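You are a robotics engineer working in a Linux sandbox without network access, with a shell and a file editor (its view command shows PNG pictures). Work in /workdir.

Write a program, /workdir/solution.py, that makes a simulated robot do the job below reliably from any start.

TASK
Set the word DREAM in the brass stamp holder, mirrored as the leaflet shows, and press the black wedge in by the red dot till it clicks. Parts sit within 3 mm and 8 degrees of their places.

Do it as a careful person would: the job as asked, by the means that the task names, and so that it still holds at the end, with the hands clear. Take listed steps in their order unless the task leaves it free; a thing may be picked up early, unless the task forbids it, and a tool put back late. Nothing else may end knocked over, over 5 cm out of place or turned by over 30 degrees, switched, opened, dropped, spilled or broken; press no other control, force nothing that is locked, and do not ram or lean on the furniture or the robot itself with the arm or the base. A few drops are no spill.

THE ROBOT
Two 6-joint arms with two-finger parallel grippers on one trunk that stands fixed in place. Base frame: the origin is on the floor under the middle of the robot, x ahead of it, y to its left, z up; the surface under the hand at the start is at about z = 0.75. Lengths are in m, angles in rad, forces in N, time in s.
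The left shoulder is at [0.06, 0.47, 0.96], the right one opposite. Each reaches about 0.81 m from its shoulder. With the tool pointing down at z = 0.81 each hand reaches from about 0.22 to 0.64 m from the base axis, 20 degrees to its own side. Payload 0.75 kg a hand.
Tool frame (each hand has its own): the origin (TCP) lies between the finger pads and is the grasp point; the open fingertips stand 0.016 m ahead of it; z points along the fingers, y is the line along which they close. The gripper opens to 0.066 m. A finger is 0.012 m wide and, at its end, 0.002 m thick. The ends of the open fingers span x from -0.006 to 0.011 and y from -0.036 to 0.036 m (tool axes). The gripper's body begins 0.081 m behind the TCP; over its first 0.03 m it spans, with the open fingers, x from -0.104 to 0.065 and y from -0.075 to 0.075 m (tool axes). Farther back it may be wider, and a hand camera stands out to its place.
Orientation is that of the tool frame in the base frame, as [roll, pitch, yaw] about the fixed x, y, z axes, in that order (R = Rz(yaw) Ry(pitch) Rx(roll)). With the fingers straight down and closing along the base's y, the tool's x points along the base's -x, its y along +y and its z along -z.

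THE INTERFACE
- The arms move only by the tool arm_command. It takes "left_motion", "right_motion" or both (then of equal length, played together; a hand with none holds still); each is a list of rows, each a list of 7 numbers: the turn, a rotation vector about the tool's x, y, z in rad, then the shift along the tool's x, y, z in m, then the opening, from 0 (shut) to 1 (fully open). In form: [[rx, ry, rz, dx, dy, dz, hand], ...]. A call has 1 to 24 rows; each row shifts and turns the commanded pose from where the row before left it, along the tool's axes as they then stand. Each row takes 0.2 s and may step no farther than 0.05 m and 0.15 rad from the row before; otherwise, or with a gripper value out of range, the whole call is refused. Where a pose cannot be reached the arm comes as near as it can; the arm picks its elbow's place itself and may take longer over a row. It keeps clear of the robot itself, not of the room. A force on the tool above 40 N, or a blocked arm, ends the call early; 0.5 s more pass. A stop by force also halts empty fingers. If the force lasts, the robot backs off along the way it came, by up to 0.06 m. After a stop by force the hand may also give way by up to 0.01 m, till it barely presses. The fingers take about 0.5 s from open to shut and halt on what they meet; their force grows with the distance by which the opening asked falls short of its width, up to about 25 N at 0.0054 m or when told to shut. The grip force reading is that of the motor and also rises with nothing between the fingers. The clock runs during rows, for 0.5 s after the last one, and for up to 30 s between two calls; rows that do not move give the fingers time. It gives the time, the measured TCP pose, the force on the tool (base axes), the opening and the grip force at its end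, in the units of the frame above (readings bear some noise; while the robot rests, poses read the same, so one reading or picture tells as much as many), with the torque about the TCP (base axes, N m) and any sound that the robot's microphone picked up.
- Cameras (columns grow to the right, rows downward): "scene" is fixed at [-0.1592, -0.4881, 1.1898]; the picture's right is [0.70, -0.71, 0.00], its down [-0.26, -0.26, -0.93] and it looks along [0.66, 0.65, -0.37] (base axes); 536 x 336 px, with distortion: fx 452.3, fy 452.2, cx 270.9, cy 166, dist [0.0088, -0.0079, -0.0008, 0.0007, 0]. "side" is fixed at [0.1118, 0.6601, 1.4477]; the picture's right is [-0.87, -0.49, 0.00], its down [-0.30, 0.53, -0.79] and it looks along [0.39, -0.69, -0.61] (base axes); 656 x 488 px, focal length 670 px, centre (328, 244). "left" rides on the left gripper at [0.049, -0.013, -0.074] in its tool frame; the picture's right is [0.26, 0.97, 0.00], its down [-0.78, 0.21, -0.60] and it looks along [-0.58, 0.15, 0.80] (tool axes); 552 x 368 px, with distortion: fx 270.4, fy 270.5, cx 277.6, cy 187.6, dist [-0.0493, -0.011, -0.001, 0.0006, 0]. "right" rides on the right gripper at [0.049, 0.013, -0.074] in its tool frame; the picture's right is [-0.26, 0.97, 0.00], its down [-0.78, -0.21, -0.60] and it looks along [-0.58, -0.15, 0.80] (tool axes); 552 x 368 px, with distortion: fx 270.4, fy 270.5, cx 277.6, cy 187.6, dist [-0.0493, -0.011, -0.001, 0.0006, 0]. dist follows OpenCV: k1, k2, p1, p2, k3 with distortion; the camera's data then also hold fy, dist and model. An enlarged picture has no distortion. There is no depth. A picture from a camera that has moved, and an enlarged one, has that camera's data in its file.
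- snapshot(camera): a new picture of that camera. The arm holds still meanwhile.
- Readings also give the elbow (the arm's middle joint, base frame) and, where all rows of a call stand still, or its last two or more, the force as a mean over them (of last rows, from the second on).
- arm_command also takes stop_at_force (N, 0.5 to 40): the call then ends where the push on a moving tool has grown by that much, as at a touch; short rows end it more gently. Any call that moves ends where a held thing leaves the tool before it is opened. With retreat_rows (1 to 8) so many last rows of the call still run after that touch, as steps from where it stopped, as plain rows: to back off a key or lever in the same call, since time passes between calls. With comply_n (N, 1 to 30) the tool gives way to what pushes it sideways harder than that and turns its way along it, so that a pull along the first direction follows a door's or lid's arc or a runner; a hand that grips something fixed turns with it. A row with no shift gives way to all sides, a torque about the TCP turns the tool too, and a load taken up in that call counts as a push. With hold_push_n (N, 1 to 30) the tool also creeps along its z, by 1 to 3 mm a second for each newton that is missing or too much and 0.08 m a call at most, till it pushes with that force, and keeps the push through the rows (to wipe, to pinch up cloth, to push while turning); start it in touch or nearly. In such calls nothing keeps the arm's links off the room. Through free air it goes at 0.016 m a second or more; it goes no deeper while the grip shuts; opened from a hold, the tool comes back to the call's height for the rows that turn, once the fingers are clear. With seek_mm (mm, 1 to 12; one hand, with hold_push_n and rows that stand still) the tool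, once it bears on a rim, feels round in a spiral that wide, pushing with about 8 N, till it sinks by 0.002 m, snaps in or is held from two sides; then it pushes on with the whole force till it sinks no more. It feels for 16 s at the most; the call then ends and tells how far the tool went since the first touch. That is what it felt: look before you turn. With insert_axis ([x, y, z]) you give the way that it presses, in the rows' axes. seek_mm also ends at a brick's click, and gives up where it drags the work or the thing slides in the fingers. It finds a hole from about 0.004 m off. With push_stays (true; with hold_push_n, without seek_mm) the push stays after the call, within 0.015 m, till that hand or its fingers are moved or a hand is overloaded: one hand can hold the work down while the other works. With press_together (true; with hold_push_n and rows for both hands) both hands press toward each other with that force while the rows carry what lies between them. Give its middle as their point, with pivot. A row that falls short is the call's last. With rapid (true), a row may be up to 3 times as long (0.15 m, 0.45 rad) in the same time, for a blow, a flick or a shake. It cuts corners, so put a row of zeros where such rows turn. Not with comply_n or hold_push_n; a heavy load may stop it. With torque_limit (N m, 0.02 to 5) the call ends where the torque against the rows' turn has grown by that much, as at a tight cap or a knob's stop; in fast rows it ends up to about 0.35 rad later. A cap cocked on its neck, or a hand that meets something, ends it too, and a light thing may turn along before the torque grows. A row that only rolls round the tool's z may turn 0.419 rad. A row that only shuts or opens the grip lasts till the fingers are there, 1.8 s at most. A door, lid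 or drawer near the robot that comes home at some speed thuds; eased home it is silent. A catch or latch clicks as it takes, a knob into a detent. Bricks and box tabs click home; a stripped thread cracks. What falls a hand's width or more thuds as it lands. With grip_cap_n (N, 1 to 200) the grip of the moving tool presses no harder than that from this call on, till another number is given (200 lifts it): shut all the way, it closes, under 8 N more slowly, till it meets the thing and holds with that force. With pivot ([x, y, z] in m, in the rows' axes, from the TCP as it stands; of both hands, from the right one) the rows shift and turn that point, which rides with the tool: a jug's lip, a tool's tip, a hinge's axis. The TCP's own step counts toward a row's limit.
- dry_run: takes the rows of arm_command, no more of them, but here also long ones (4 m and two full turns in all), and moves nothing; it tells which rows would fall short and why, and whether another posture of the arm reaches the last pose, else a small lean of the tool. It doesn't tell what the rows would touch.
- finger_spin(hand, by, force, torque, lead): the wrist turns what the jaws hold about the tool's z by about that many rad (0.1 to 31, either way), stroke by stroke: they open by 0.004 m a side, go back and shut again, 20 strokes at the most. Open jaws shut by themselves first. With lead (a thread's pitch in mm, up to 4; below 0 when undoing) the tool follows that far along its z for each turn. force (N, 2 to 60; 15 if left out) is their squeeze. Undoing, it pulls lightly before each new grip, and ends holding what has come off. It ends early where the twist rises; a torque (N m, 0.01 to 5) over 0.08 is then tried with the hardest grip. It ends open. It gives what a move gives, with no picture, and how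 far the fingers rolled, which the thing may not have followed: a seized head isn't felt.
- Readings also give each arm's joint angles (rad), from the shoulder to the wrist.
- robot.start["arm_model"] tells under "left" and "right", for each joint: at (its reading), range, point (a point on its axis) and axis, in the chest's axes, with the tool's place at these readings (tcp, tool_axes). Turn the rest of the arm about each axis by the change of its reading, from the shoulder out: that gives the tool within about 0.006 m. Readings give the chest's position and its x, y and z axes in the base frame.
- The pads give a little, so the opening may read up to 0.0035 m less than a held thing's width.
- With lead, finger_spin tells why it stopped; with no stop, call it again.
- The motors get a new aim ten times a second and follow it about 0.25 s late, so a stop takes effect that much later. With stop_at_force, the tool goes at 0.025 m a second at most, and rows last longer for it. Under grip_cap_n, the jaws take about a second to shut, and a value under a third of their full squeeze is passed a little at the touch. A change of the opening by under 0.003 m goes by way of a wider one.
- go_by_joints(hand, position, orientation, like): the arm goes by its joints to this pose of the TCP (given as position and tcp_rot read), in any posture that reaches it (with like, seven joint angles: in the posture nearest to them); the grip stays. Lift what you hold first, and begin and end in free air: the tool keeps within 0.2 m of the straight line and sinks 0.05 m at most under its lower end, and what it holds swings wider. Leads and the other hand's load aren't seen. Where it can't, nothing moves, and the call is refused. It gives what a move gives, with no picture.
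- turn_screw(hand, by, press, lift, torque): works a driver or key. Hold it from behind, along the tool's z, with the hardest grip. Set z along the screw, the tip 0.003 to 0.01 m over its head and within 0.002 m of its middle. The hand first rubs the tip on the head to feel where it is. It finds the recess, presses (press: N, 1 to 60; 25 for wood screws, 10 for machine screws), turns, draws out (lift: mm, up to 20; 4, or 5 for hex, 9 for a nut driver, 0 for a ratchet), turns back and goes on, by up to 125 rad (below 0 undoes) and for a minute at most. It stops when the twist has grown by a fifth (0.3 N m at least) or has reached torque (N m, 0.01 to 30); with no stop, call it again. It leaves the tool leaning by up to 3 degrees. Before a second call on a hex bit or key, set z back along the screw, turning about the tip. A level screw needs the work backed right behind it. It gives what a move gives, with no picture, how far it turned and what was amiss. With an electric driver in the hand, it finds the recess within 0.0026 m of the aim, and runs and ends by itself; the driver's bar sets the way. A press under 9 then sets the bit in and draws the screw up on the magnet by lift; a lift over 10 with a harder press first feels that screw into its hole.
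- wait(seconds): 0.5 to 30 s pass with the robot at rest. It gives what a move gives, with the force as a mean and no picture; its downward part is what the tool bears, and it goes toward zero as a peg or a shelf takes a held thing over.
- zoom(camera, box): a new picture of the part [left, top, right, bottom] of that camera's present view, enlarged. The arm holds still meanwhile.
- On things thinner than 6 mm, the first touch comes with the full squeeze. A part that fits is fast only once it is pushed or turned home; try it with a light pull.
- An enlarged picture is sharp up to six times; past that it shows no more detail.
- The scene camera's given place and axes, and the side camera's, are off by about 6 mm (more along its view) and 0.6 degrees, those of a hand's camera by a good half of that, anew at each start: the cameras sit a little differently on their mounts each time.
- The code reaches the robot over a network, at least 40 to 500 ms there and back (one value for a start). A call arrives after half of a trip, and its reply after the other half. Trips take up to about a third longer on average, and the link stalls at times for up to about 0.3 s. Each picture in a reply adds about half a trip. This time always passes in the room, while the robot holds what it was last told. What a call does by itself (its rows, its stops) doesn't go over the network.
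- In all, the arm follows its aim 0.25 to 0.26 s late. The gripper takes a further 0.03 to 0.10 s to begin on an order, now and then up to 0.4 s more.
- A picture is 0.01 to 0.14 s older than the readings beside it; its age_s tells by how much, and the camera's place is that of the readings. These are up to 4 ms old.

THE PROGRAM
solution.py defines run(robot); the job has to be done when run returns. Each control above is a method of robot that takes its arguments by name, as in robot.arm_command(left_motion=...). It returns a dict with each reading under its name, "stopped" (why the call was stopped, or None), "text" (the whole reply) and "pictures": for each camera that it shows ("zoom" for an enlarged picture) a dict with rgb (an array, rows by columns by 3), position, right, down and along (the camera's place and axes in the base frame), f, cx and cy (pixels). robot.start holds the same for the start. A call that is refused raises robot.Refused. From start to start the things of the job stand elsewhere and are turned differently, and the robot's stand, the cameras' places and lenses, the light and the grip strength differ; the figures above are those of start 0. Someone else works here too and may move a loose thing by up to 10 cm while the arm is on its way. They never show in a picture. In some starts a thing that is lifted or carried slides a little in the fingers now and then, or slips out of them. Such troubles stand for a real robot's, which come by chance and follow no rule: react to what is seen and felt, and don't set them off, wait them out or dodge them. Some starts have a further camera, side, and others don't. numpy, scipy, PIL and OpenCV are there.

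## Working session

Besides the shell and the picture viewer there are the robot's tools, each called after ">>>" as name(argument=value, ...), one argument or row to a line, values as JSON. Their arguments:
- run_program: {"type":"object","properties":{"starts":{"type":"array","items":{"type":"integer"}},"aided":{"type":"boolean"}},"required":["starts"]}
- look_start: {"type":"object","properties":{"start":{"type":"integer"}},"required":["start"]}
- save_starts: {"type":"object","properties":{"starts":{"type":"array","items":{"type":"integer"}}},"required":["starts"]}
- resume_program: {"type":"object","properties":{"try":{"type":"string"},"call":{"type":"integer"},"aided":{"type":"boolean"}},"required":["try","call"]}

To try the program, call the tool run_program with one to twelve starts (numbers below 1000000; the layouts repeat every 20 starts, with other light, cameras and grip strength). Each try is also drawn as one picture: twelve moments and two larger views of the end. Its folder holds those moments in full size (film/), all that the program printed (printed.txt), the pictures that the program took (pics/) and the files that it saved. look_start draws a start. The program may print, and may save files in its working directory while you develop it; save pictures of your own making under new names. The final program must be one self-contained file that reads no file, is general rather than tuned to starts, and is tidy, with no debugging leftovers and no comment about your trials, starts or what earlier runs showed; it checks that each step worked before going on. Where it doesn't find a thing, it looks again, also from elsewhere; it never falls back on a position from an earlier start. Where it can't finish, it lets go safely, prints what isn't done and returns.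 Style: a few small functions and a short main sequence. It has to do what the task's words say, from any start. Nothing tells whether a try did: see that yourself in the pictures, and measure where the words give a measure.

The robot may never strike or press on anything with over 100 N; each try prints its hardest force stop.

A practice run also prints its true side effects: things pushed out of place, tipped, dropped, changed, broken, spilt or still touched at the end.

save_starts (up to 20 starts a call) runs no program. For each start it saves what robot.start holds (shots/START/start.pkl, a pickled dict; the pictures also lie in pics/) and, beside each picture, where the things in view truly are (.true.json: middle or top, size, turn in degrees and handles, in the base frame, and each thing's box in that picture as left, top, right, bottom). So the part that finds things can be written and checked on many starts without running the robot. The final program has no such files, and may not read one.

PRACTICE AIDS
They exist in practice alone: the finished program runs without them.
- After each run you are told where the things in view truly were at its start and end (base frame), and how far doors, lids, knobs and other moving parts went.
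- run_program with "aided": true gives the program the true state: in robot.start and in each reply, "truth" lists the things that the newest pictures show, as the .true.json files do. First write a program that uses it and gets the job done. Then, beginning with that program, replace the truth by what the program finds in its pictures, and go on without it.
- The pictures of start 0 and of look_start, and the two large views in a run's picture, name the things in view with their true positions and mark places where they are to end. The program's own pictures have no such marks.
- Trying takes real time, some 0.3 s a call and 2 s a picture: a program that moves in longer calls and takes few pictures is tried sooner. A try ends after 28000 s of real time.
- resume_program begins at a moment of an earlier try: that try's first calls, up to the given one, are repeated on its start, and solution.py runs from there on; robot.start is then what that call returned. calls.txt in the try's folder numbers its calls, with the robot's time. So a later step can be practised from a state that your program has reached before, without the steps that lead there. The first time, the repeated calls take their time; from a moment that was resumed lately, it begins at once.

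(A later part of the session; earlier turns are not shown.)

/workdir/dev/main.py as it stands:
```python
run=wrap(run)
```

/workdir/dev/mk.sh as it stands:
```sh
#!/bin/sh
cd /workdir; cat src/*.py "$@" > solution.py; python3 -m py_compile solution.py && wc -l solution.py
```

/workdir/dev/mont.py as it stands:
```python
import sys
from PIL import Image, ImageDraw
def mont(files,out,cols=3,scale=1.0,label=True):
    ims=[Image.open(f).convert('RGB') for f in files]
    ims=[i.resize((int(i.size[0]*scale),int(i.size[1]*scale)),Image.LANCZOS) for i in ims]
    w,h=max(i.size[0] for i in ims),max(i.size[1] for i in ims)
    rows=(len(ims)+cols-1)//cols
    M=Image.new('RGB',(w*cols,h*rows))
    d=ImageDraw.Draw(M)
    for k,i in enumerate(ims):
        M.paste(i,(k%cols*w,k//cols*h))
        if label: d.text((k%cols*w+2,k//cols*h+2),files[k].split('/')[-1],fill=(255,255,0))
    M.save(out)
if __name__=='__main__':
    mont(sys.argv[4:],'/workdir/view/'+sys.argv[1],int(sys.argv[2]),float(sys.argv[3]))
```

View /workdir/view/a.png

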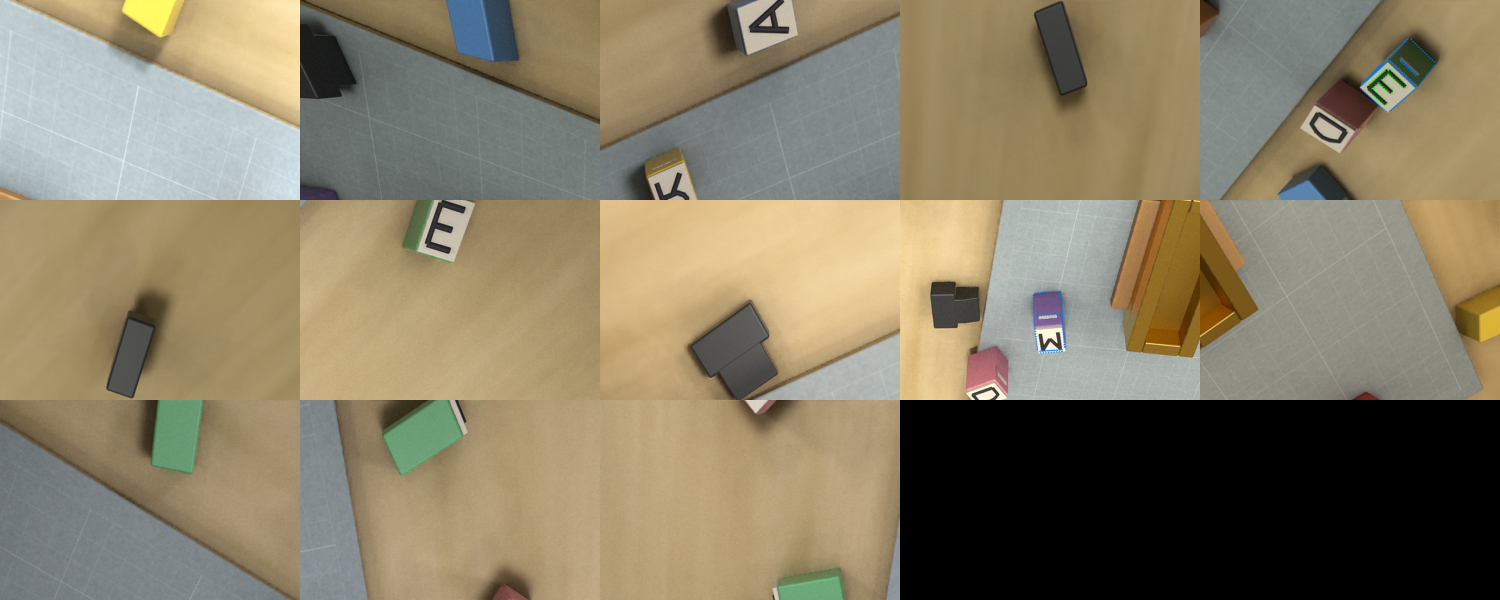

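```bash
cd /workdir && dev/mk.sh dev/hooks.py dev/main.py && cat dev/sum.sh
```

```text
1280 solution.py
#!/bin/sh
# one line per run: moves, entries, sits
for r in /workdir/runs/$1*; do echo "== $(basename $r)"; python3 - $r <<'P'
import sys,re
o=[]
for l in open(sys.argv[1]+'/trace.txt'):
    w=l.replace('[','').replace(']','').split()
    if w[1]=='move': o.append(f"|{w[0]} {w[2][0]}{w[3][0]}{w[9][1:]}"+('' if w[11]=='seat' else '>'))
    elif w[1]=='above': o.append('^')
    elif w[1]=='down': o.append(f'({float(w[3]):.0f},{float(w[5]):.0f})')
    elif w[1]=='sits': o.append(f's{w[3]}')
    elif w[1]=='push': o.append('p'+w[2])
    elif w[1]=='PRINT' and w[2]=='Trying': o.append('!')
    elif w[1]=='PRINT' and w[2]=='SOUND': o.append(w[-1].strip("'"))
print(' '.join(o))
P
done
```

>>> run_program(
  starts=[49,61,62,63,64,65,66,67,68,69,70,71],
)

```text
start 49: the program ran to its end; ended at 716 s after 353 calls; force stops 0; side effects: none; picture: runs/026_start49/film.png
truly, at the start (base frame, m): pink letter block middle [0.632, -0.094, 0.765], turned -14.0 degrees; yellow letter block middle [0.47, -0.125, 0.773], turned -129.0 degrees; green letter block middle [0.497, 0.136, 0.773], turned 161.0 degrees; blue letter block middle [0.387, 0.178, 0.765], turned 89.0 degrees; purple letter block middle [0.598, -0.275, 0.765], turned 71.0 degrees; locking wedge middle [0.333, -0.112, 0.763], turned 74.0 degrees; orange letter block middle [0.46, 0.115, 0.773], turned -90.0 degrees; brass stamp holder middle [0.505, -0.01, 0.77], turned -90.0 degrees; lettering board middle [0.505, -0.01, 0.757], turned -90.0 degrees; red letter block middle [0.545, -0.195, 0.773], turned -90.0 degrees; teal letter block middle [0.545, 0.175, 0.773], turned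 90.0 degrees
truly, at the end (base frame, m): pink letter block middle [0.505, -0.048, 0.785], turned -90.0 degrees; yellow letter block middle [0.505, -0.032, 0.785], turned -90.0 degrees; green letter block middle [0.505, -0.016, 0.785], turned -90.0 degrees; blue letter block middle [0.505, 0.0, 0.785], turned -90.0 degrees; purple letter block middle [0.505, 0.016, 0.785], turned -90.0 degrees; locking wedge middle [0.504, 0.032, 0.784], turned 90.0 degrees; red letter block middle [0.545, -0.195, 0.773], turned -90.0 degrees; orange letter block middle [0.46, 0.115, 0.773], turned -90.0 degrees; teal letter block middle [0.545, 0.175, 0.773], turned 90.0 degrees
156 Trying again: E is not between the fingers
349 SOUND ['heard: snap']
353 calls 353 cpu 120

start 61: the program ran to its end; ended at 599 s after 328 calls; force stops 0; side effects: none; picture: runs/026_start61/film.png
truly, at the start (base frame, m): pink letter block middle [0.452, -0.026, 0.773], turned 125.0 degrees; yellow letter block middle [0.562, 0.154, 0.765], turned -168.0 degrees; green letter block middle [0.437, -0.276, 0.773], turned -156.0 degrees; blue letter block middle [0.44, -0.134, 0.773], turned -35.0 degrees; purple letter block middle [0.539, 0.01, 0.773], turned -175.0 degrees; locking wedge middle [0.327, -0.206, 0.763], turned -148.0 degrees; orange letter block middle [0.46, 0.015, 0.773], turned -90.0 degrees; red letter block middle [0.545, -0.295, 0.773], turned -90.0 degrees; brass stamp holder middle [0.505, -0.11, 0.77], turned -90.0 degrees; teal letter block middle [0.545, 0.075, 0.773], turned 90.0 degrees; lettering board middle [0.505, -0.11, 0.757], turned -90.0 degrees
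truly, at the end (base frame, m): pink letter block middle [0.505, -0.149, 0.785], turned -90.0 degrees; yellow letter block middle [0.505, -0.133, 0.785], turned -90.0 degrees; green letter block middle [0.505, -0.117, 0.785], turned -90.0 degrees; blue letter block middle [0.505, -0.101, 0.785], turned -90.0 degrees; purple letter block middle [0.505, -0.085, 0.785], turned -90.0 degrees; locking wedge middle [0.505, -0.069, 0.784], turned 90.0 degrees; red letter block middle [0.545, -0.295, 0.773], turned -90.0 degrees; slotted stand middle [0.505, 0.63, 0.76], turned -90.0 degrees; brass stamp holder middle [0.505, -0.11, 0.77], turned -90.0 degrees; lettering board middle [0.505, -0.11, 0.757], turned -90.0 degrees
57 Trying again: D is not between the fingers
324 SOUND ['heard: snap']
328 calls 328 cpu 106

start 62: the program ran to its end; ended at 4798 s after 1832 calls; force stops 0; side effects: none; picture: runs/026_start62/film.png
truly, at the start (base frame, m): pink letter block middle [0.559, 0.086, 0.773], turned 36.0 degrees; yellow letter block middle [0.5, 0.168, 0.773], turned -90.0 degrees; green letter block middle [0.468, -0.344, 0.765], turned 13.0 degrees; blue letter block middle [0.316, 0.206, 0.765], turned 6.0 degrees; purple letter block middle [0.418, 0.085, 0.773], turned 130.0 degrees; locking wedge middle [0.41, 0.025, 0.771], turned -23.0 degrees; orange letter block middle [0.46, 0.065, 0.773], turned -90.0 degrees; red letter block middle [0.545, -0.245, 0.773], turned -90.0 degrees; brass stamp holder middle [0.505, -0.06, 0.77], turned -90.0 degrees; teal letter block middle [0.545, 0.125, 0.773], turned 90.0 degrees; lettering board middle [0.505, -0.06, 0.757], turned -90.0 degrees; stamp leaflet middle [0.771, -0.163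, 0.883], turned -83.0 degrees
truly, at the end (base frame, m): pink letter block middle [0.505, -0.099, 0.785], turned -89.0 degrees; yellow letter block middle [0.505, -0.082, 0.785], turned -88.0 degrees; green letter block middle [0.61, -0.287, 0.767], turned -125.0 degrees; blue letter block middle [0.316, 0.206, 0.765], turned 6.0 degrees; purple letter block middle [0.418, 0.085, 0.773], turned 130.0 degrees; locking wedge middle [0.41, 0.025, 0.771], turned -23.0 degrees; red letter block middle [0.545, -0.245, 0.773], turned -90.0 degrees; slotted stand middle [0.505, 0.68, 0.76], turned -90.0 degrees; teal letter block middle [0.545, 0.125, 0.773], turned 90.0 degrees; orange letter block middle [0.46, 0.065, 0.773], turned -90.0 degrees
159 Trying again: stopped in row 9 (right hand): the held thing left the tool; the commanded pose is now the measured one
301 Trying again: E is nowhere in sight
440 Trying again: E is nowhere in sight
579 Trying again: E is nowhere in sight
778 Trying again: E is nowhere in sight
920 Trying again: E is nowhere in sight
1060 Trying again: E is nowhere in sight
1199 Trying again: E is nowhere in sight
1401 Trying again: E is nowhere in sight
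1543 Trying again: E is nowhere in sight
1685 Trying again: E is nowhere in sight
1828 Trying again: E is nowhere in sight
1828 Not done: E, A, M, wedge (too many tries with E)
1832 calls 1832 cpu 1565

start 63: the program ran to its end; ended at 686 s after 338 calls; force stops 0; side effects: none; picture: runs/026_start63/film.png
truly, at the start (base frame, m): pink letter block middle [0.367, -0.182, 0.765], turned 64.0 degrees; yellow letter block middle [0.378, 0.061, 0.76], turned -100.0 degrees; green letter block middle [0.502, -0.26, 0.765], turned -96.0 degrees; blue letter block middle [0.636, 0.113, 0.765], turned 120.0 degrees; purple letter block middle [0.41, -0.124, 0.773], turned -124.0 degrees; locking wedge middle [0.322, -0.058, 0.763], turned -142.0 degrees; orange letter block middle [0.46, 0.115, 0.773], turned -90.0 degrees; brass stamp holder middle [0.505, -0.01, 0.77], turned -90.0 degrees; lettering board middle [0.505, -0.01, 0.757], turned -90.0 degrees; teal letter block middle [0.545, 0.175, 0.773], turned 90.0 degrees; red letter block middle [0.545, -0.195, 0.773], turned -90.0 degrees
truly, at the end (base frame, m): pink letter block middle [0.505, -0.048, 0.785], turned -90.0 degrees; yellow letter block middle [0.505, -0.032, 0.785], turned -90.0 degrees; green letter block middle [0.505, -0.016, 0.785], turned -90.0 degrees; blue letter block middle [0.505, 0.0, 0.785], turned -90.0 degrees; purple letter block middle [0.505, 0.016, 0.785], turned -90.0 degrees; locking wedge middle [0.505, 0.032, 0.784], turned -90.0 degrees; red letter block middle [0.545, -0.195, 0.773], turned -90.0 degrees; orange letter block middle [0.46, 0.115, 0.773], turned -90.0 degrees; teal letter block middle [0.545, 0.175, 0.773], turned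 90.0 degrees
334 SOUND ['heard: snap']
338 calls 338 cpu 131

start 64: the program ran to its end; ended at 553 s after 312 calls; force stops 0; side effects: none; picture: runs/026_start64/film.png
truly, at the start (base frame, m): pink letter block middle [0.354, -0.089, 0.765], turned 165.0 degrees; yellow letter block middle [0.597, 0.171, 0.773], turned -135.0 degrees; green letter block middle [0.369, 0.059, 0.765], turned -153.0 degrees; blue letter block middle [0.418, -0.126, 0.773], turned 37.0 degrees; purple letter block middle [0.523, -0.299, 0.765], turned -82.0 degrees; locking wedge middle [0.438, 0.068, 0.771], turned 124.0 degrees; orange letter block middle [0.46, 0.115, 0.773], turned -90.0 degrees; brass stamp holder middle [0.505, -0.01, 0.77], turned -90.0 degrees; lettering board middle [0.505, -0.01, 0.757], turned -90.0 degrees; teal letter block middle [0.545, 0.175, 0.773], turned 90.0 degrees; red letter block middle [0.545, -0.195, 0.773], turned -90.0 degrees; stamp leaflet middle [0.745, 0.046, 0.883], turned -87.0 degrees
truly, at the end (base frame, m): pink letter block middle [0.504, -0.048, 0.785], turned -90.0 degrees; yellow letter block middle [0.505, -0.032, 0.785], turned -90.0 degrees; green letter block middle [0.505, -0.016, 0.785], turned -90.0 degrees; blue letter block middle [0.504, 0.001, 0.785], turned -90.0 degrees; purple letter block middle [0.504, 0.017, 0.785], turned -89.0 degrees; locking wedge middle [0.504, 0.032, 0.784], turned 90.0 degrees; red letter block middle [0.545, -0.195, 0.773], turned -90.0 degrees; orange letter block middle [0.46, 0.115, 0.773], turned -90.0 degrees; teal letter block middle [0.545, 0.175, 0.773], turned 90.0 degrees
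124 Trying again: R is not between the fingers
308 SOUND ['heard: snap']
312 calls 312 cpu 102

start 65: the program ran to its end; ended at 542 s after 297 calls; force stops 0; side effects: none; picture: runs/026_start65/film.png
truly, at the start (base frame, m): pink letter block middle [0.417, -0.293, 0.765], turned -37.0 degrees; yellow letter block middle [0.467, -0.106, 0.773], turned 66.0 degrees; green letter block middle [0.412, 0.024, 0.773], turned -104.0 degrees; blue letter block middle [0.576, -0.022, 0.773], turned -61.0 degrees; purple letter block middle [0.432, -0.017, 0.773], turned -174.0 degrees; locking wedge middle [0.356, -0.064, 0.763], turned 94.0 degrees; orange letter block middle [0.46, 0.115, 0.773], turned -90.0 degrees; brass stamp holder middle [0.505, -0.01, 0.77], turned -90.0 degrees; lettering board middle [0.505, -0.01, 0.757], turned -90.0 degrees; red letter block middle [0.545, -0.195, 0.773], turned -90.0 degrees; teal letter block middle [0.545, 0.175, 0.773], turned 90.0 degrees
truly, at the end (base frame, m): pink letter block middle [0.505, -0.048, 0.785], turned -90.0 degrees; yellow letter block middle [0.505, -0.032, 0.785], turned -90.0 degrees; green letter block middle [0.504, -0.016, 0.785], turned -89.0 degrees; blue letter block middle [0.505, 0.0, 0.785], turned -89.0 degrees; purple letter block middle [0.505, 0.017, 0.785], turned -90.0 degrees; locking wedge middle [0.505, 0.031, 0.784], turned 90.0 degrees; red letter block middle [0.545, -0.195, 0.773], turned -90.0 degrees; orange letter block middle [0.46, 0.115, 0.773], turned -90.0 degrees; teal letter block middle [0.545, 0.175, 0.773], turned 90.0 degrees
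293 SOUND ['heard: snap']
297 calls 297 cpu 86

start 66: the program ran to its end; ended at 652 s after 318 calls; force stops 0; side effects: none; picture: runs/026_start66/film.png
truly, at the start (base frame, m): pink letter block middle [0.396, -0.011, 0.765], turned -137.0 degrees; yellow letter block middle [0.678, -0.212, 0.765], turned 66.0 degrees; green letter block middle [0.418, 0.074, 0.765], turned -93.0 degrees; blue letter block middle [0.43, -0.085, 0.76], turned -81.0 degrees; purple letter block middle [0.55, -0.17, 0.773], turned -167.0 degrees; locking wedge middle [0.473, -0.15, 0.771], turned -71.0 degrees; orange letter block middle [0.51, 0.065, 0.773], turned -90.0 degrees; teal letter block middle [0.595, 0.125, 0.773], turned 90.0 degrees; brass stamp holder middle [0.555, -0.06, 0.77], turned -90.0 degrees; lettering board middle [0.555, -0.06, 0.757], turned -90.0 degrees; red letter block middle [0.595, -0.245, 0.773], turned -90.0 degrees
truly, at the end (base frame, m): pink letter block middle [0.556, -0.099, 0.785], turned -90.0 degrees; yellow letter block middle [0.556, -0.083, 0.785], turned -90.0 degrees; green letter block middle [0.556, -0.067, 0.785], turned -90.0 degrees; blue letter block middle [0.556, -0.051, 0.785], turned -90.0 degrees; purple letter block middle [0.556, -0.035, 0.785], turned -90.0 degrees; locking wedge middle [0.556, -0.019, 0.784], turned -90.0 degrees; red letter block middle [0.595, -0.245, 0.773], turned -90.0 degrees
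53 Trying again: D is no longer where it was
314 SOUND ['heard: snap']
318 calls 318 cpu 115

start 67: the program ran to its end; ended at 604 s after 337 calls; force stops 0; side effects: none; picture: runs/026_start67/film.png
truly, at the start (base frame, m): pink letter block middle [0.437, -0.08, 0.773], turned -94.0 degrees; yellow letter block middle [0.526, -0.198, 0.773], turned -26.0 degrees; green letter block middle [0.601, -0.253, 0.773], turned -48.0 degrees; blue letter block middle [0.39, 0.069, 0.765], turned -134.0 degrees; purple letter block middle [0.538, 0.016, 0.773], turned 65.0 degrees; locking wedge middle [0.329, -0.186, 0.763], turned 66.0 degrees; orange letter block middle [0.46, 0.015, 0.773], turned -90.0 degrees; teal letter block middle [0.545, 0.075, 0.773], turned 90.0 degrees; brass stamp holder middle [0.505, -0.11, 0.77], turned -90.0 degrees; lettering board middle [0.505, -0.11, 0.757], turned -90.0 degrees; red letter block middle [0.545, -0.295, 0.773], turned -90.0 degrees; stamp leaflet middle [0.778, -0.014, 0.883], turned -81.0 degrees
truly, at the end (base frame, m): pink letter block middle [0.505, -0.149, 0.785], turned -90.0 degrees; yellow letter block middle [0.505, -0.133, 0.785], turned -90.0 degrees; green letter block middle [0.505, -0.117, 0.785], turned -90.0 degrees; blue letter block middle [0.505, -0.101, 0.785], turned -90.0 degrees; purple letter block middle [0.505, -0.085, 0.785], turned -90.0 degrees; locking wedge middle [0.505, -0.069, 0.784], turned -90.0 degrees; red letter block middle [0.545, -0.295, 0.773], turned -90.0 degrees; slotted stand middle [0.505, 0.63, 0.76], turned -90.0 degrees; brass stamp holder middle [0.505, -0.11, 0.77], turned -90.0 degrees; lettering board middle [0.505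, -0.11, 0.757], turned -90.0 degrees
244 Trying again: M is no longer where it was
333 SOUND ['heard: snap']
337 calls 337 cpu 106

start 68: the program ran to its end; ended at 1884 s after 616 calls; force stops 0; side effects: none; picture: runs/026_start68/film.png
truly, at the start (base frame, m): pink letter block middle [0.429, -0.141, 0.773], turned 150.0 degrees; yellow letter block middle [0.545, -0.11, 0.773], turned 68.0 degrees; green letter block middle [0.5, -0.121, 0.773], turned -3.0 degrees; blue letter block middle [0.434, 0.078, 0.773], turned 141.0 degrees; purple letter block middle [0.443, -0.232, 0.773], turned -25.0 degrees; locking wedge middle [0.342, -0.021, 0.763], turned 5.0 degrees; orange letter block middle [0.46, 0.115, 0.773], turned -90.0 degrees; brass stamp holder middle [0.505, -0.01, 0.77], turned -90.0 degrees; lettering board middle [0.505, -0.01, 0.757], turned -90.0 degrees; red letter block middle [0.545, -0.195, 0.773], turned -90.0 degrees; teal letter block middle [0.545, 0.175, 0.773], turned 90.0 degrees; stamp leaflet middle [0.762, 0.103, 0.883], turned -98.0 degrees
truly, at the end (base frame, m): pink letter block middle [0.505, -0.016, 0.778], turned 131.0 degrees; yellow letter block middle [0.545, -0.11, 0.773], turned 68.0 degrees; green letter block middle [0.5, -0.121, 0.773], turned -3.0 degrees; blue letter block middle [0.434, 0.078, 0.773], turned 141.0 degrees; purple letter block middle [0.443, -0.232, 0.773], turned -25.0 degrees; locking wedge middle [0.342, -0.021, 0.763], turned 5.0 degrees; red letter block middle [0.545, -0.195, 0.773], turned -90.0 degrees; orange letter block middle [0.46, 0.115, 0.773], turned -90.0 degrees; teal letter block middle [0.545, 0.175, 0.773], turned 90.0 degrees
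66 Trying again: stopped in row 1 (right hand): the held thing left the tool; the commanded pose is now the measured one
105 Trying again: no way to take D
143 Trying again: no way to take D
182 Trying again: no way to take D
278 Trying again: no way to take D
317 Trying again: no way to take D
356 Trying again: no way to take D
396 Trying again: no way to take D
493 Trying again: no way to take D
532 Trying again: no way to take D
572 Trying again: no way to take D
612 Trying again: no way to take D
612 Not done: D, R, E, A, M, wedge (too many tries with D)
616 calls 616 cpu 429

start 69: the program ran to its end; ended at 659 s after 335 calls; force stops 0; side effects: none; picture: runs/026_start69/film.png
truly, at the start (base frame, m): pink letter block middle [0.632, -0.094, 0.765], turned -14.0 degrees; yellow letter block middle [0.47, -0.125, 0.773], turned -129.0 degrees; green letter block middle [0.497, 0.136, 0.773], turned 161.0 degrees; blue letter block middle [0.387, 0.178, 0.765], turned 89.0 degrees; purple letter block middle [0.598, -0.275, 0.765], turned 71.0 degrees; locking wedge middle [0.333, -0.112, 0.763], turned 74.0 degrees; red letter block middle [0.545, -0.195, 0.773], turned -90.0 degrees; orange letter block middle [0.46, 0.115, 0.773], turned -90.0 degrees; brass stamp holder middle [0.505, -0.01, 0.77], turned -90.0 degrees; lettering board middle [0.505, -0.01, 0.757], turned -90.0 degrees; teal letter block middle [0.545, 0.175, 0.773], turned 90.0 degrees
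truly, at the end (base frame, m): pink letter block middle [0.505, -0.049, 0.785], turned -91.0 degrees; yellow letter block middle [0.505, -0.033, 0.785], turned -91.0 degrees; green letter block middle [0.505, -0.017, 0.785], turned -90.0 degrees; blue letter block middle [0.505, 0.0, 0.785], turned -90.0 degrees; purple letter block middle [0.506, 0.016, 0.785], turned -91.0 degrees; locking wedge middle [0.506, 0.031, 0.784], turned 89.0 degrees; red letter block middle [0.545, -0.195, 0.773], turned -90.0 degrees; orange letter block middle [0.46, 0.115, 0.773], turned -90.0 degrees; teal letter block middle [0.545, 0.175, 0.773], turned 90.0 degrees
331 SOUND ['heard: snap']
335 calls 335 cpu 105

start 70: the program ran to its end; ended at 568 s after 325 calls; force stops 0; side effects: none; picture: runs/026_start70/film.png
truly, at the start (base frame, m): pink letter block middle [0.327, -0.047, 0.765], turned -24.0 degrees; yellow letter block middle [0.408, -0.13, 0.773], turned -151.0 degrees; green letter block middle [0.484, -0.146, 0.773], turned 5.0 degrees; blue letter block middle [0.456, 0.036, 0.773], turned -164.0 degrees; purple letter block middle [0.532, 0.14, 0.773], turned -9.0 degrees; locking wedge middle [0.468, -0.097, 0.771], turned -159.0 degrees; orange letter block middle [0.46, 0.115, 0.773], turned -90.0 degrees; red letter block middle [0.545, -0.195, 0.773], turned -90.0 degrees; brass stamp holder middle [0.505, -0.01, 0.77], turned -90.0 degrees; lettering board middle [0.505, -0.01, 0.757], turned -90.0 degrees; teal letter block middle [0.545, 0.175, 0.773], turned 90.0 degrees; stamp leaflet middle [0.758, -0.102, 0.883], turned -101.0 degrees
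truly, at the end (base frame, m): pink letter block middle [0.506, -0.048, 0.785], turned -90.0 degrees; yellow letter block middle [0.506, -0.032, 0.785], turned -90.0 degrees; green letter block middle [0.506, -0.016, 0.785], turned -90.0 degrees; blue letter block middle [0.506, 0.0, 0.785], turned -90.0 degrees; purple letter block middle [0.506, 0.017, 0.785], turned -89.0 degrees; locking wedge middle [0.506, 0.032, 0.784], turned -89.0 degrees; red letter block middle [0.545, -0.195, 0.773], turned -90.0 degrees; orange letter block middle [0.46, 0.115, 0.773], turned -90.0 degrees; teal letter block middle [0.545, 0.175, 0.773], turned 90.0 degrees
321 SOUND ['heard: snap']
325 calls 325 cpu 84

start 71: the program ran to its end; ended at 634 s after 348 calls; force stops 0; side effects: none; picture: runs/026_start71/film.png
truly, at the start (base frame, m): pink letter block middle [0.57, -0.024, 0.773], turned -166.0 degrees; yellow letter block middle [0.447, 0.067, 0.773], turned 2.0 degrees; green letter block middle [0.553, -0.229, 0.773], turned -150.0 degrees; blue letter block middle [0.354, -0.154, 0.765], turned -108.0 degrees; purple letter block middle [0.362, -0.047, 0.765], turned 25.0 degrees; locking wedge middle [0.452, -0.052, 0.771], turned 32.0 degrees; orange letter block middle [0.46, 0.115, 0.773], turned -90.0 degrees; brass stamp holder middle [0.505, -0.01, 0.77], turned -90.0 degrees; teal letter block middle [0.545, 0.175, 0.773], turned 90.0 degrees; lettering board middle [0.505, -0.01, 0.757], turned -90.0 degrees; red letter block middle [0.545, -0.195, 0.773], turned -90.0 degrees
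truly, at the end (base frame, m): pink letter block middle [0.504, -0.049, 0.785], turned -89.0 degrees; yellow letter block middle [0.504, -0.033, 0.785], turned -89.0 degrees; green letter block middle [0.504, -0.017, 0.785], turned -89.0 degrees; blue letter block middle [0.504, -0.001, 0.785], turned -89.0 degrees; purple letter block middle [0.503, 0.015, 0.785], turned -89.0 degrees; locking wedge middle [0.503, 0.031, 0.784], turned 90.0 degrees; red letter block middle [0.545, -0.195, 0.773], turned -90.0 degrees; orange letter block middle [0.458, 0.114, 0.773], turned -90.0 degrees; teal letter block middle [0.543, 0.175, 0.773], turned 90.0 degrees
190 Trying again: A is not between the fingers
338 SOUND ['heard: snap']
340 SOUND ['heard: pop']
344 SOUND ['heard: snap']
348 calls 348 cpu 112
```

```bash
cd /workdir; ls runs/026_start62/film runs/026_start68/film; sed -n '1,200p' runs/026_start62/trace.txt | awk '$1>=130 && $1<=301' | cut -c1-130 | grep -v learn | head -90; echo; awk '$1>=44 && $1<=143' runs/026_start68/trace.txt | cut -c1-130 | head -70
```

```text
runs/026_start62/film:
00_0s.png
01_93s.png
02_204s.png
03_502s.png
04_874s.png
05_1212s.png
06_1664s.png
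07_2278s.png
08_2961s.png
09_3646s.png
10_4255s.png
11_4798s.png

runs/026_start68/film:
00_0s.png
01_61s.png
02_104s.png
03_181s.png
04_264s.png
05_449s.png
06_629s.png
07_928s.png
08_1090s.png
09_1354s.png
10_1589s.png
11_1884s.png
130 fit R q0.76 s132
130 load R [-0.1 -0.1  0.2  0.4  0.   0.2] q0.76
131 fit holder q0.55 s55
136 above R [-5.5 -1.7 -1. ]
138 in R [-3.  -0.1 -7.1]
139 slid R [ 0.  -0.1 -7.1]
140 down R [  0.   -0.1 -10.9]
144 fit holder q0.59 s115
145 fit R q0.80 s131
145 sits R [ 0.8 -0.9 -1.9 -0.4 -0.1  1.3] q0.80
145 move E right c0.1 at [ 0.466 -0.342] h-167 l20 -> seat
150 identify E 155.2 q0.87 True [ 471.1 -342.3  765.4]
152 identify A 4.6 q0.39 True [ 580.  -285.4  766.7]
154 fit E q0.74 s170
156 fit E q0.73 s146
156 held E [ 0.5 -0.9 -1.1 -2.8  7.1  0.1]
159 PRINT Trying again: stopped in row 9 (right hand): the held thing left the tool; the commanded pose is now the measured one
167 identify E -18.7 q0.25 True [ 603.3 -282.6  770.3]
168 identify E -38.9 q0.35 True [ 613.8 -286.9  755.5]
173 identify E -19.9 q0.33 True [ 610.8 -283.5  765. ]
174 identify E -15.3 q0.24 True [ 600.3 -282.4  773.3]
194 fit wedge q0.24 s-24
194 fit wedge q0.28 s-15
194 fit wedge q0.21 s-28
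194 identify R -34.7 q0.44 True [513.  -16.2 779.4]
195 fit wedge q0.23 s-24
195 fit wedge q0.26 s-20
195 fit wedge q0.22 s-25
195 identify R -41.7 q0.42 True [512.7 -15.8 780. ]
196 identify wedge 4.4 q0.40 True [516.6 -37.9 775.3]
197 identify R -255.7 q0.42 True [515.2 -47.7 777.7]
198 identify wedge 5.4 q0.42 True [516.  -58.4 777.5]
199 identify R -17.7 q0.34 True [515.2 -63.8 779. ]
200 identify R -35.1 q0.27 True [485.7 -85.  790.6]
201 identify A 18.9 q0.63 True [505.4 -91.4 791.9]
204 fit wedge q0.39 s9
204 fit wedge q0.54 s45
204 fit wedge q0.33 s-5
204 identify wedge 25.0 q0.66 True [502.4  -9.6 781.1]
205 fit wedge q0.26 s-21
205 fit wedge q0.36 s2
205 fit wedge q0.18 s-37
205 identify P -10.9 q0.44 True [498.2  -4.7 785. ]
206 identify R -74.9 q0.56 True [492.4 -51.6 803.1]
207 identify R -147.1 q0.25 True [516.8 -50.8 791.2]
208 identify R 22.8 q0.58 True [497.7 -56.4 785.7]
209 identify R -17.4 q0.13 True [513.8 -81.6 787.2]
210 identify R -2.6 q0.66 True [ 509.5 -101.3  776.9]
211 identify A -20.2 q0.25 True [ 513.5 -107.8  791.1]
215 fit wedge q0.39 s9
215 fit wedge q0.42 s18
215 fit wedge q0.42 s18
215 identify wedge 98.0 q0.86 True [507.8  -7.6 779.2]
216 fit wedge q0.37 s4
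216 fit wedge q0.36 s3
216 fit wedge q0.30 s-11
216 identify P 4.0 q0.54 True [508.   -2.4 765.6]
217 identify R -104.6 q0.42 True [507.3 -41.  779.2]
218 identify R -32.3 q0.19 True [507.8 -49.5 798.4]
219 identify wedge 27.5 q0.49 True [522.2 -55.3 778.2]
220 identify A 30.0 q0.77 True [505.4 -88.3 792.1]
221 identify wedge -141.1 q0.63 True [519.2 -97.2 783.1]
222 identify A 19.9 q0.52 True [511.4 -90.9 800.3]
228 identify K 139.0 q0.75 True [ 545.  -241.7  772. ]
229 identify P 153.0 q0.79 True [460.7  67.2 775.7]
230 identify F 121.8 q0.81 True [545.4 125.8 774.5]
231 identify E -34.5 q0.25 True [ 595.1 -278.3  765.2]
232 identify E -23.6 q0.28 True [ 614.5 -292.1  754.4]
235 identify A 96.1 q0.72 True [315.9 207.8 768.1]
236 identify wedge 95.8 q0.78 True [409.2  28.9 769. ]
237 identify M 121.1 q0.78 True [417.2  87.3 771.6]
240 identify E -8.3 q0.42 True [ 602.2 -277.2  762.1]
241 identify E -13.9 q0.28 True [ 608.2 -288.2  762.8]
251 identify E -38.2 q0.21 True [ 597.5 -270.7  770.5]
256 identify E -37.4 q0.23 True [ 606.4 -286.8  763.3]
268 identify P 118.4 q0.77 True [460.5  68.6 773.2]
269 identify K 131.7 q0.76 True [ 545.1 -242.5  771.9]
270 identify F 80.4 q0.74 True [545.4 126.6 774.2]
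271 identify E -20.1 q0.31 True [ 600.9 -286.6  773.4]
272 identify E 4.5 q0.39 True [ 605.  -286.5  767.6]
275 identify wedge 95.4 q0.81 True [408.7  29.1 770.8]
276 identify M 72.3 q0.67 True [416.1  89.6 770.3]
277 identify A 89.6 q0.76 True [314.  209.  765.3]
280 identify E -4.7 q0.33 True [ 606.3 -280.6  773.7]
281 identify E 0.3 q0.40 True [ 610.5 -283.9  765.7]
301 identify E -1.3 q0.34 False [ 611.3 -291.2  757.7]
301 PRINT Trying again: E is nowhere in sight

45 learn leaflet [750.3  98.4] -98 9.7
46 identify A 79.6 q0.70 True [428.3  82.  777.1]
46 learn r A [428.1  81.3 776.1] 2+1 141
47 identify P 99.0 q0.77 True [454.4 117.7 778. ]
47 learn r P [454.2 116.9 776.7] 2+1 -90
47 move D right c0.1 at [ 0.422 -0.143] h-29 l20 -> seat
49 identify D 140.0 q0.83 True [ 424.2 -142.6  774.4]
49 learn r D [ 424.5 -142.9  773.8] 2+1 150
51 identify P -15.4 q0.36 True [ 392.8 -221.5  761.5]
53 fit D q0.68 s145
55 fit D q0.68 s139
57 held D [-0.3  0.6  1.9 14.2  0.8 -8.4]
63 fit D q0.79 s151
63 load D [-0.4 -0.2 -0.2 -0.1 -0.  -0.1] q0.79
64 fit holder q0.77 s174
64 learn r holder [501.7 -11.1 782.6] 2+1 -90
66 PRINT Trying again: stopped in row 1 (right hand): the held thing left the tool; the commanded pose is now the measured one
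73 learn leaflet [755.  98.] -96 9.7
74 identify A 4.2 q0.47 True [ 409.1 -225.   764.6]
76 learn leaflet [755.  98.] -96 9.7
78 learn leaflet [755.  98.] -96 9.7
87 learn leaflet [755.  98.] -96 9.7
89 learn leaflet [755.  98.] -96 9.7
91 learn leaflet [755.  98.] -96 9.7
98 fit wedge q0.26 s-20
98 fit wedge q0.30 s-11
98 fit wedge q0.23 s-24
98 identify wedge 27.1 q0.58 False [499.4  41.  773.6]
99 fit wedge q0.25 s-21
99 fit wedge q0.29 s-12
99 fit wedge q0.22 s-27
99 identify R 6.9 q0.43 True [511.8  32.1 778.1]
100 identify D 85.3 q0.77 True [503.4 -16.9 782.2]
100 learn l D [502.8 -16.5 780.6] 0+1 -173
105 PRINT Trying again: no way to take D
111 learn leaflet [754.7  98.3] -96 9.7
112 identify A 3.0 q0.46 True [ 409.  -224.9  765. ]
114 learn leaflet [754.7  98.3] -96 9.7
116 learn leaflet [754.7  98.3] -96 9.7
125 learn leaflet [754.7  98.3] -96 9.7
127 learn leaflet [754.7  98.3] -96 9.7
129 learn leaflet [754.7  98.3] -96 9.7
136 fit wedge q0.24 s-24
136 fit wedge q0.30 s-10
136 fit wedge q0.24 s-23
136 identify R -34.3 q0.39 True [504.5  33.6 782.2]
137 fit wedge q0.30 s-10
137 fit wedge q0.32 s-7
137 fit wedge q0.25 s-23
137 identify R -31.3 q0.25 True [510.4  31.3 795.1]
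138 identify D 83.6 q0.77 True [502.2 -16.7 780.8]
138 learn l D [501.7 -16.3 779.7] 0+1 -168
143 PRINT Trying again: no way to take D
```

View /workdir/runs/026_start62/film.png

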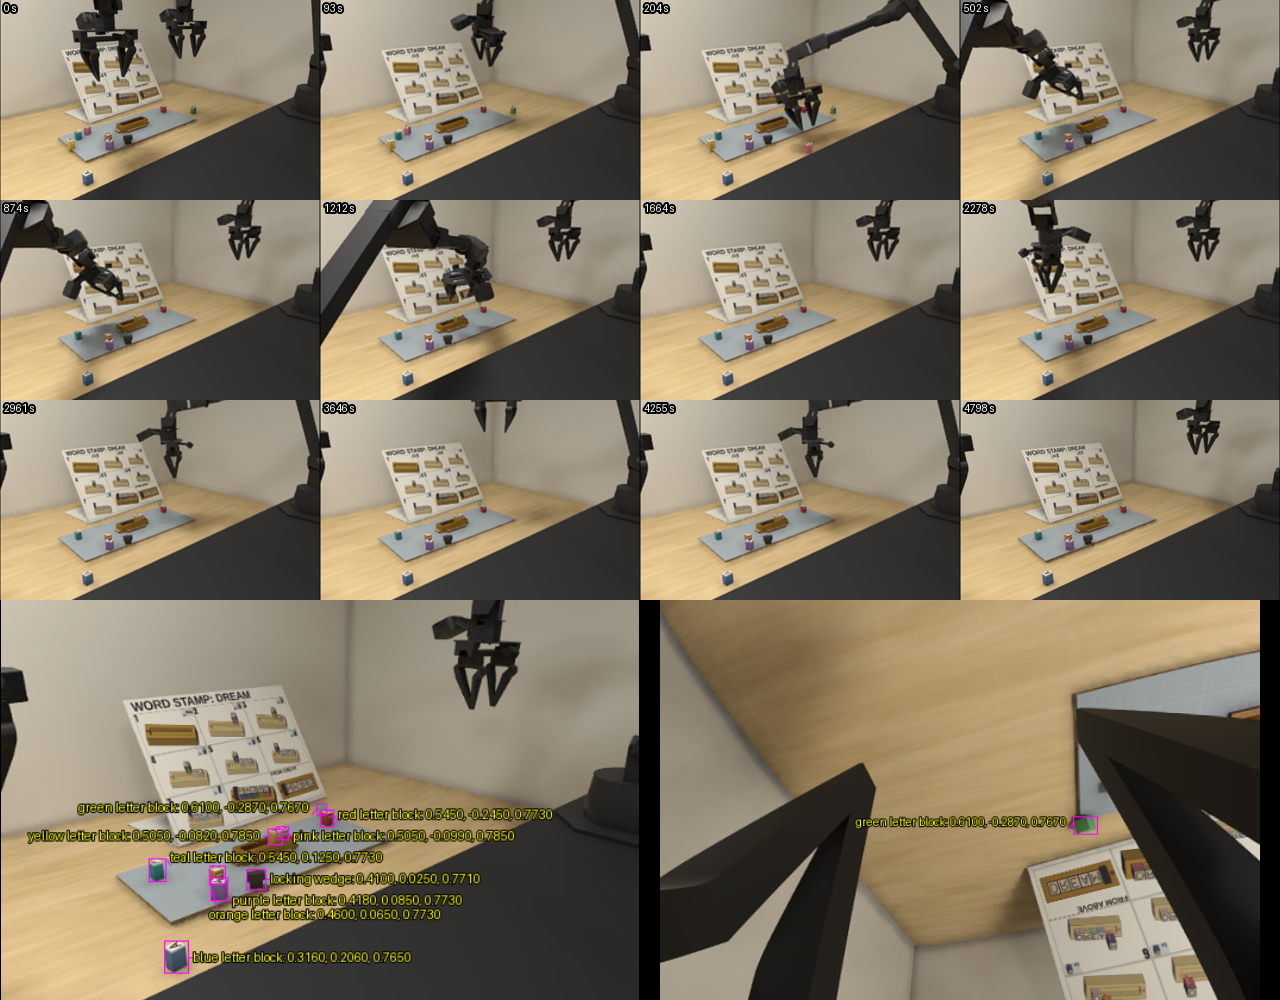

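View /workdir/runs/026_start68/film.png

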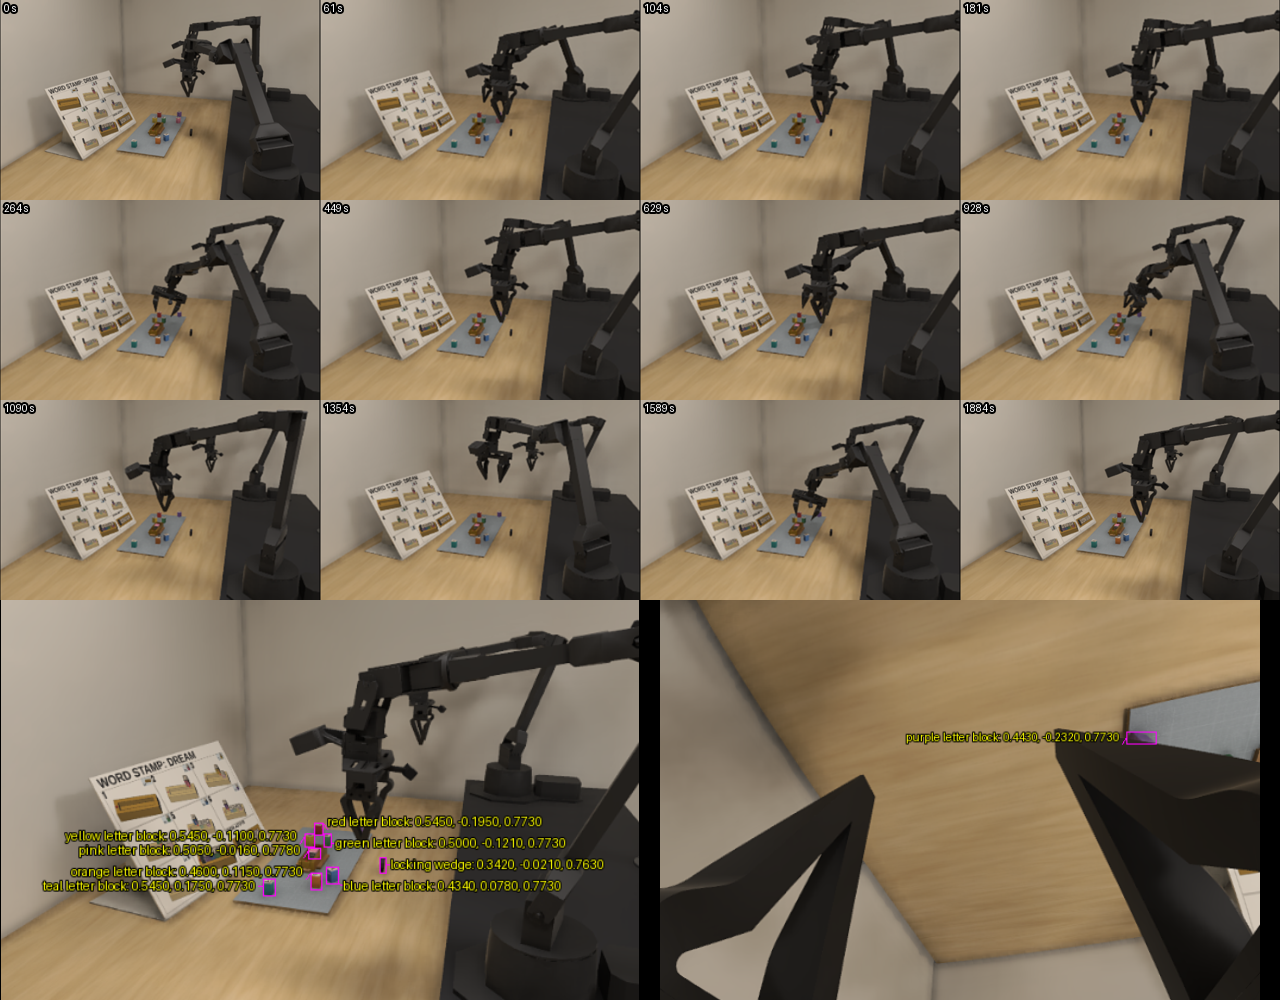

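```bash
cd /workdir && python3 dev/mont.py m.png 4 0.7 runs/026_start62/dbg/{156,167,168,173,174,240,272,281}.jpg runs/026_start68/dbg/{063,064,100,138}.jpg; grep -l "left the tool" runs/*/trace.txt | tr '\n' ' '; grep -h "left the tool\|slipped" runs/0{17,18,19,20,21,22,23,24,25,26}*/trace.txt | cut -c1-70
```

```text
runs/014_start10/trace.txt runs/016_start10/trace.txt runs/017_start21/trace.txt runs/017_start22/trace.txt runs/021_start34/trace.txt runs/021_start35/trace.txt runs/026_start62/trace.txt runs/026_start68/trace.txt 194 PRINT Trying again: stopped in row 1 (right hand): the held thing 
267 PRINT Trying again: stopped in row 2 (right hand): the held thing 
243 PRINT Trying again: stopped in row 8 (right hand): the held thing 
179 PRINT Trying again: stopped in row 8 (right hand): the held thing 
301 PRINT Trying again: stopped in row 8 (left hand): the held thing l
159 PRINT Trying again: stopped in row 9 (right hand): the held thing 
66 PRINT Trying again: stopped in row 1 (right hand): the held thing lgrep: runs/023*/trace.txt: No such file or directory
```

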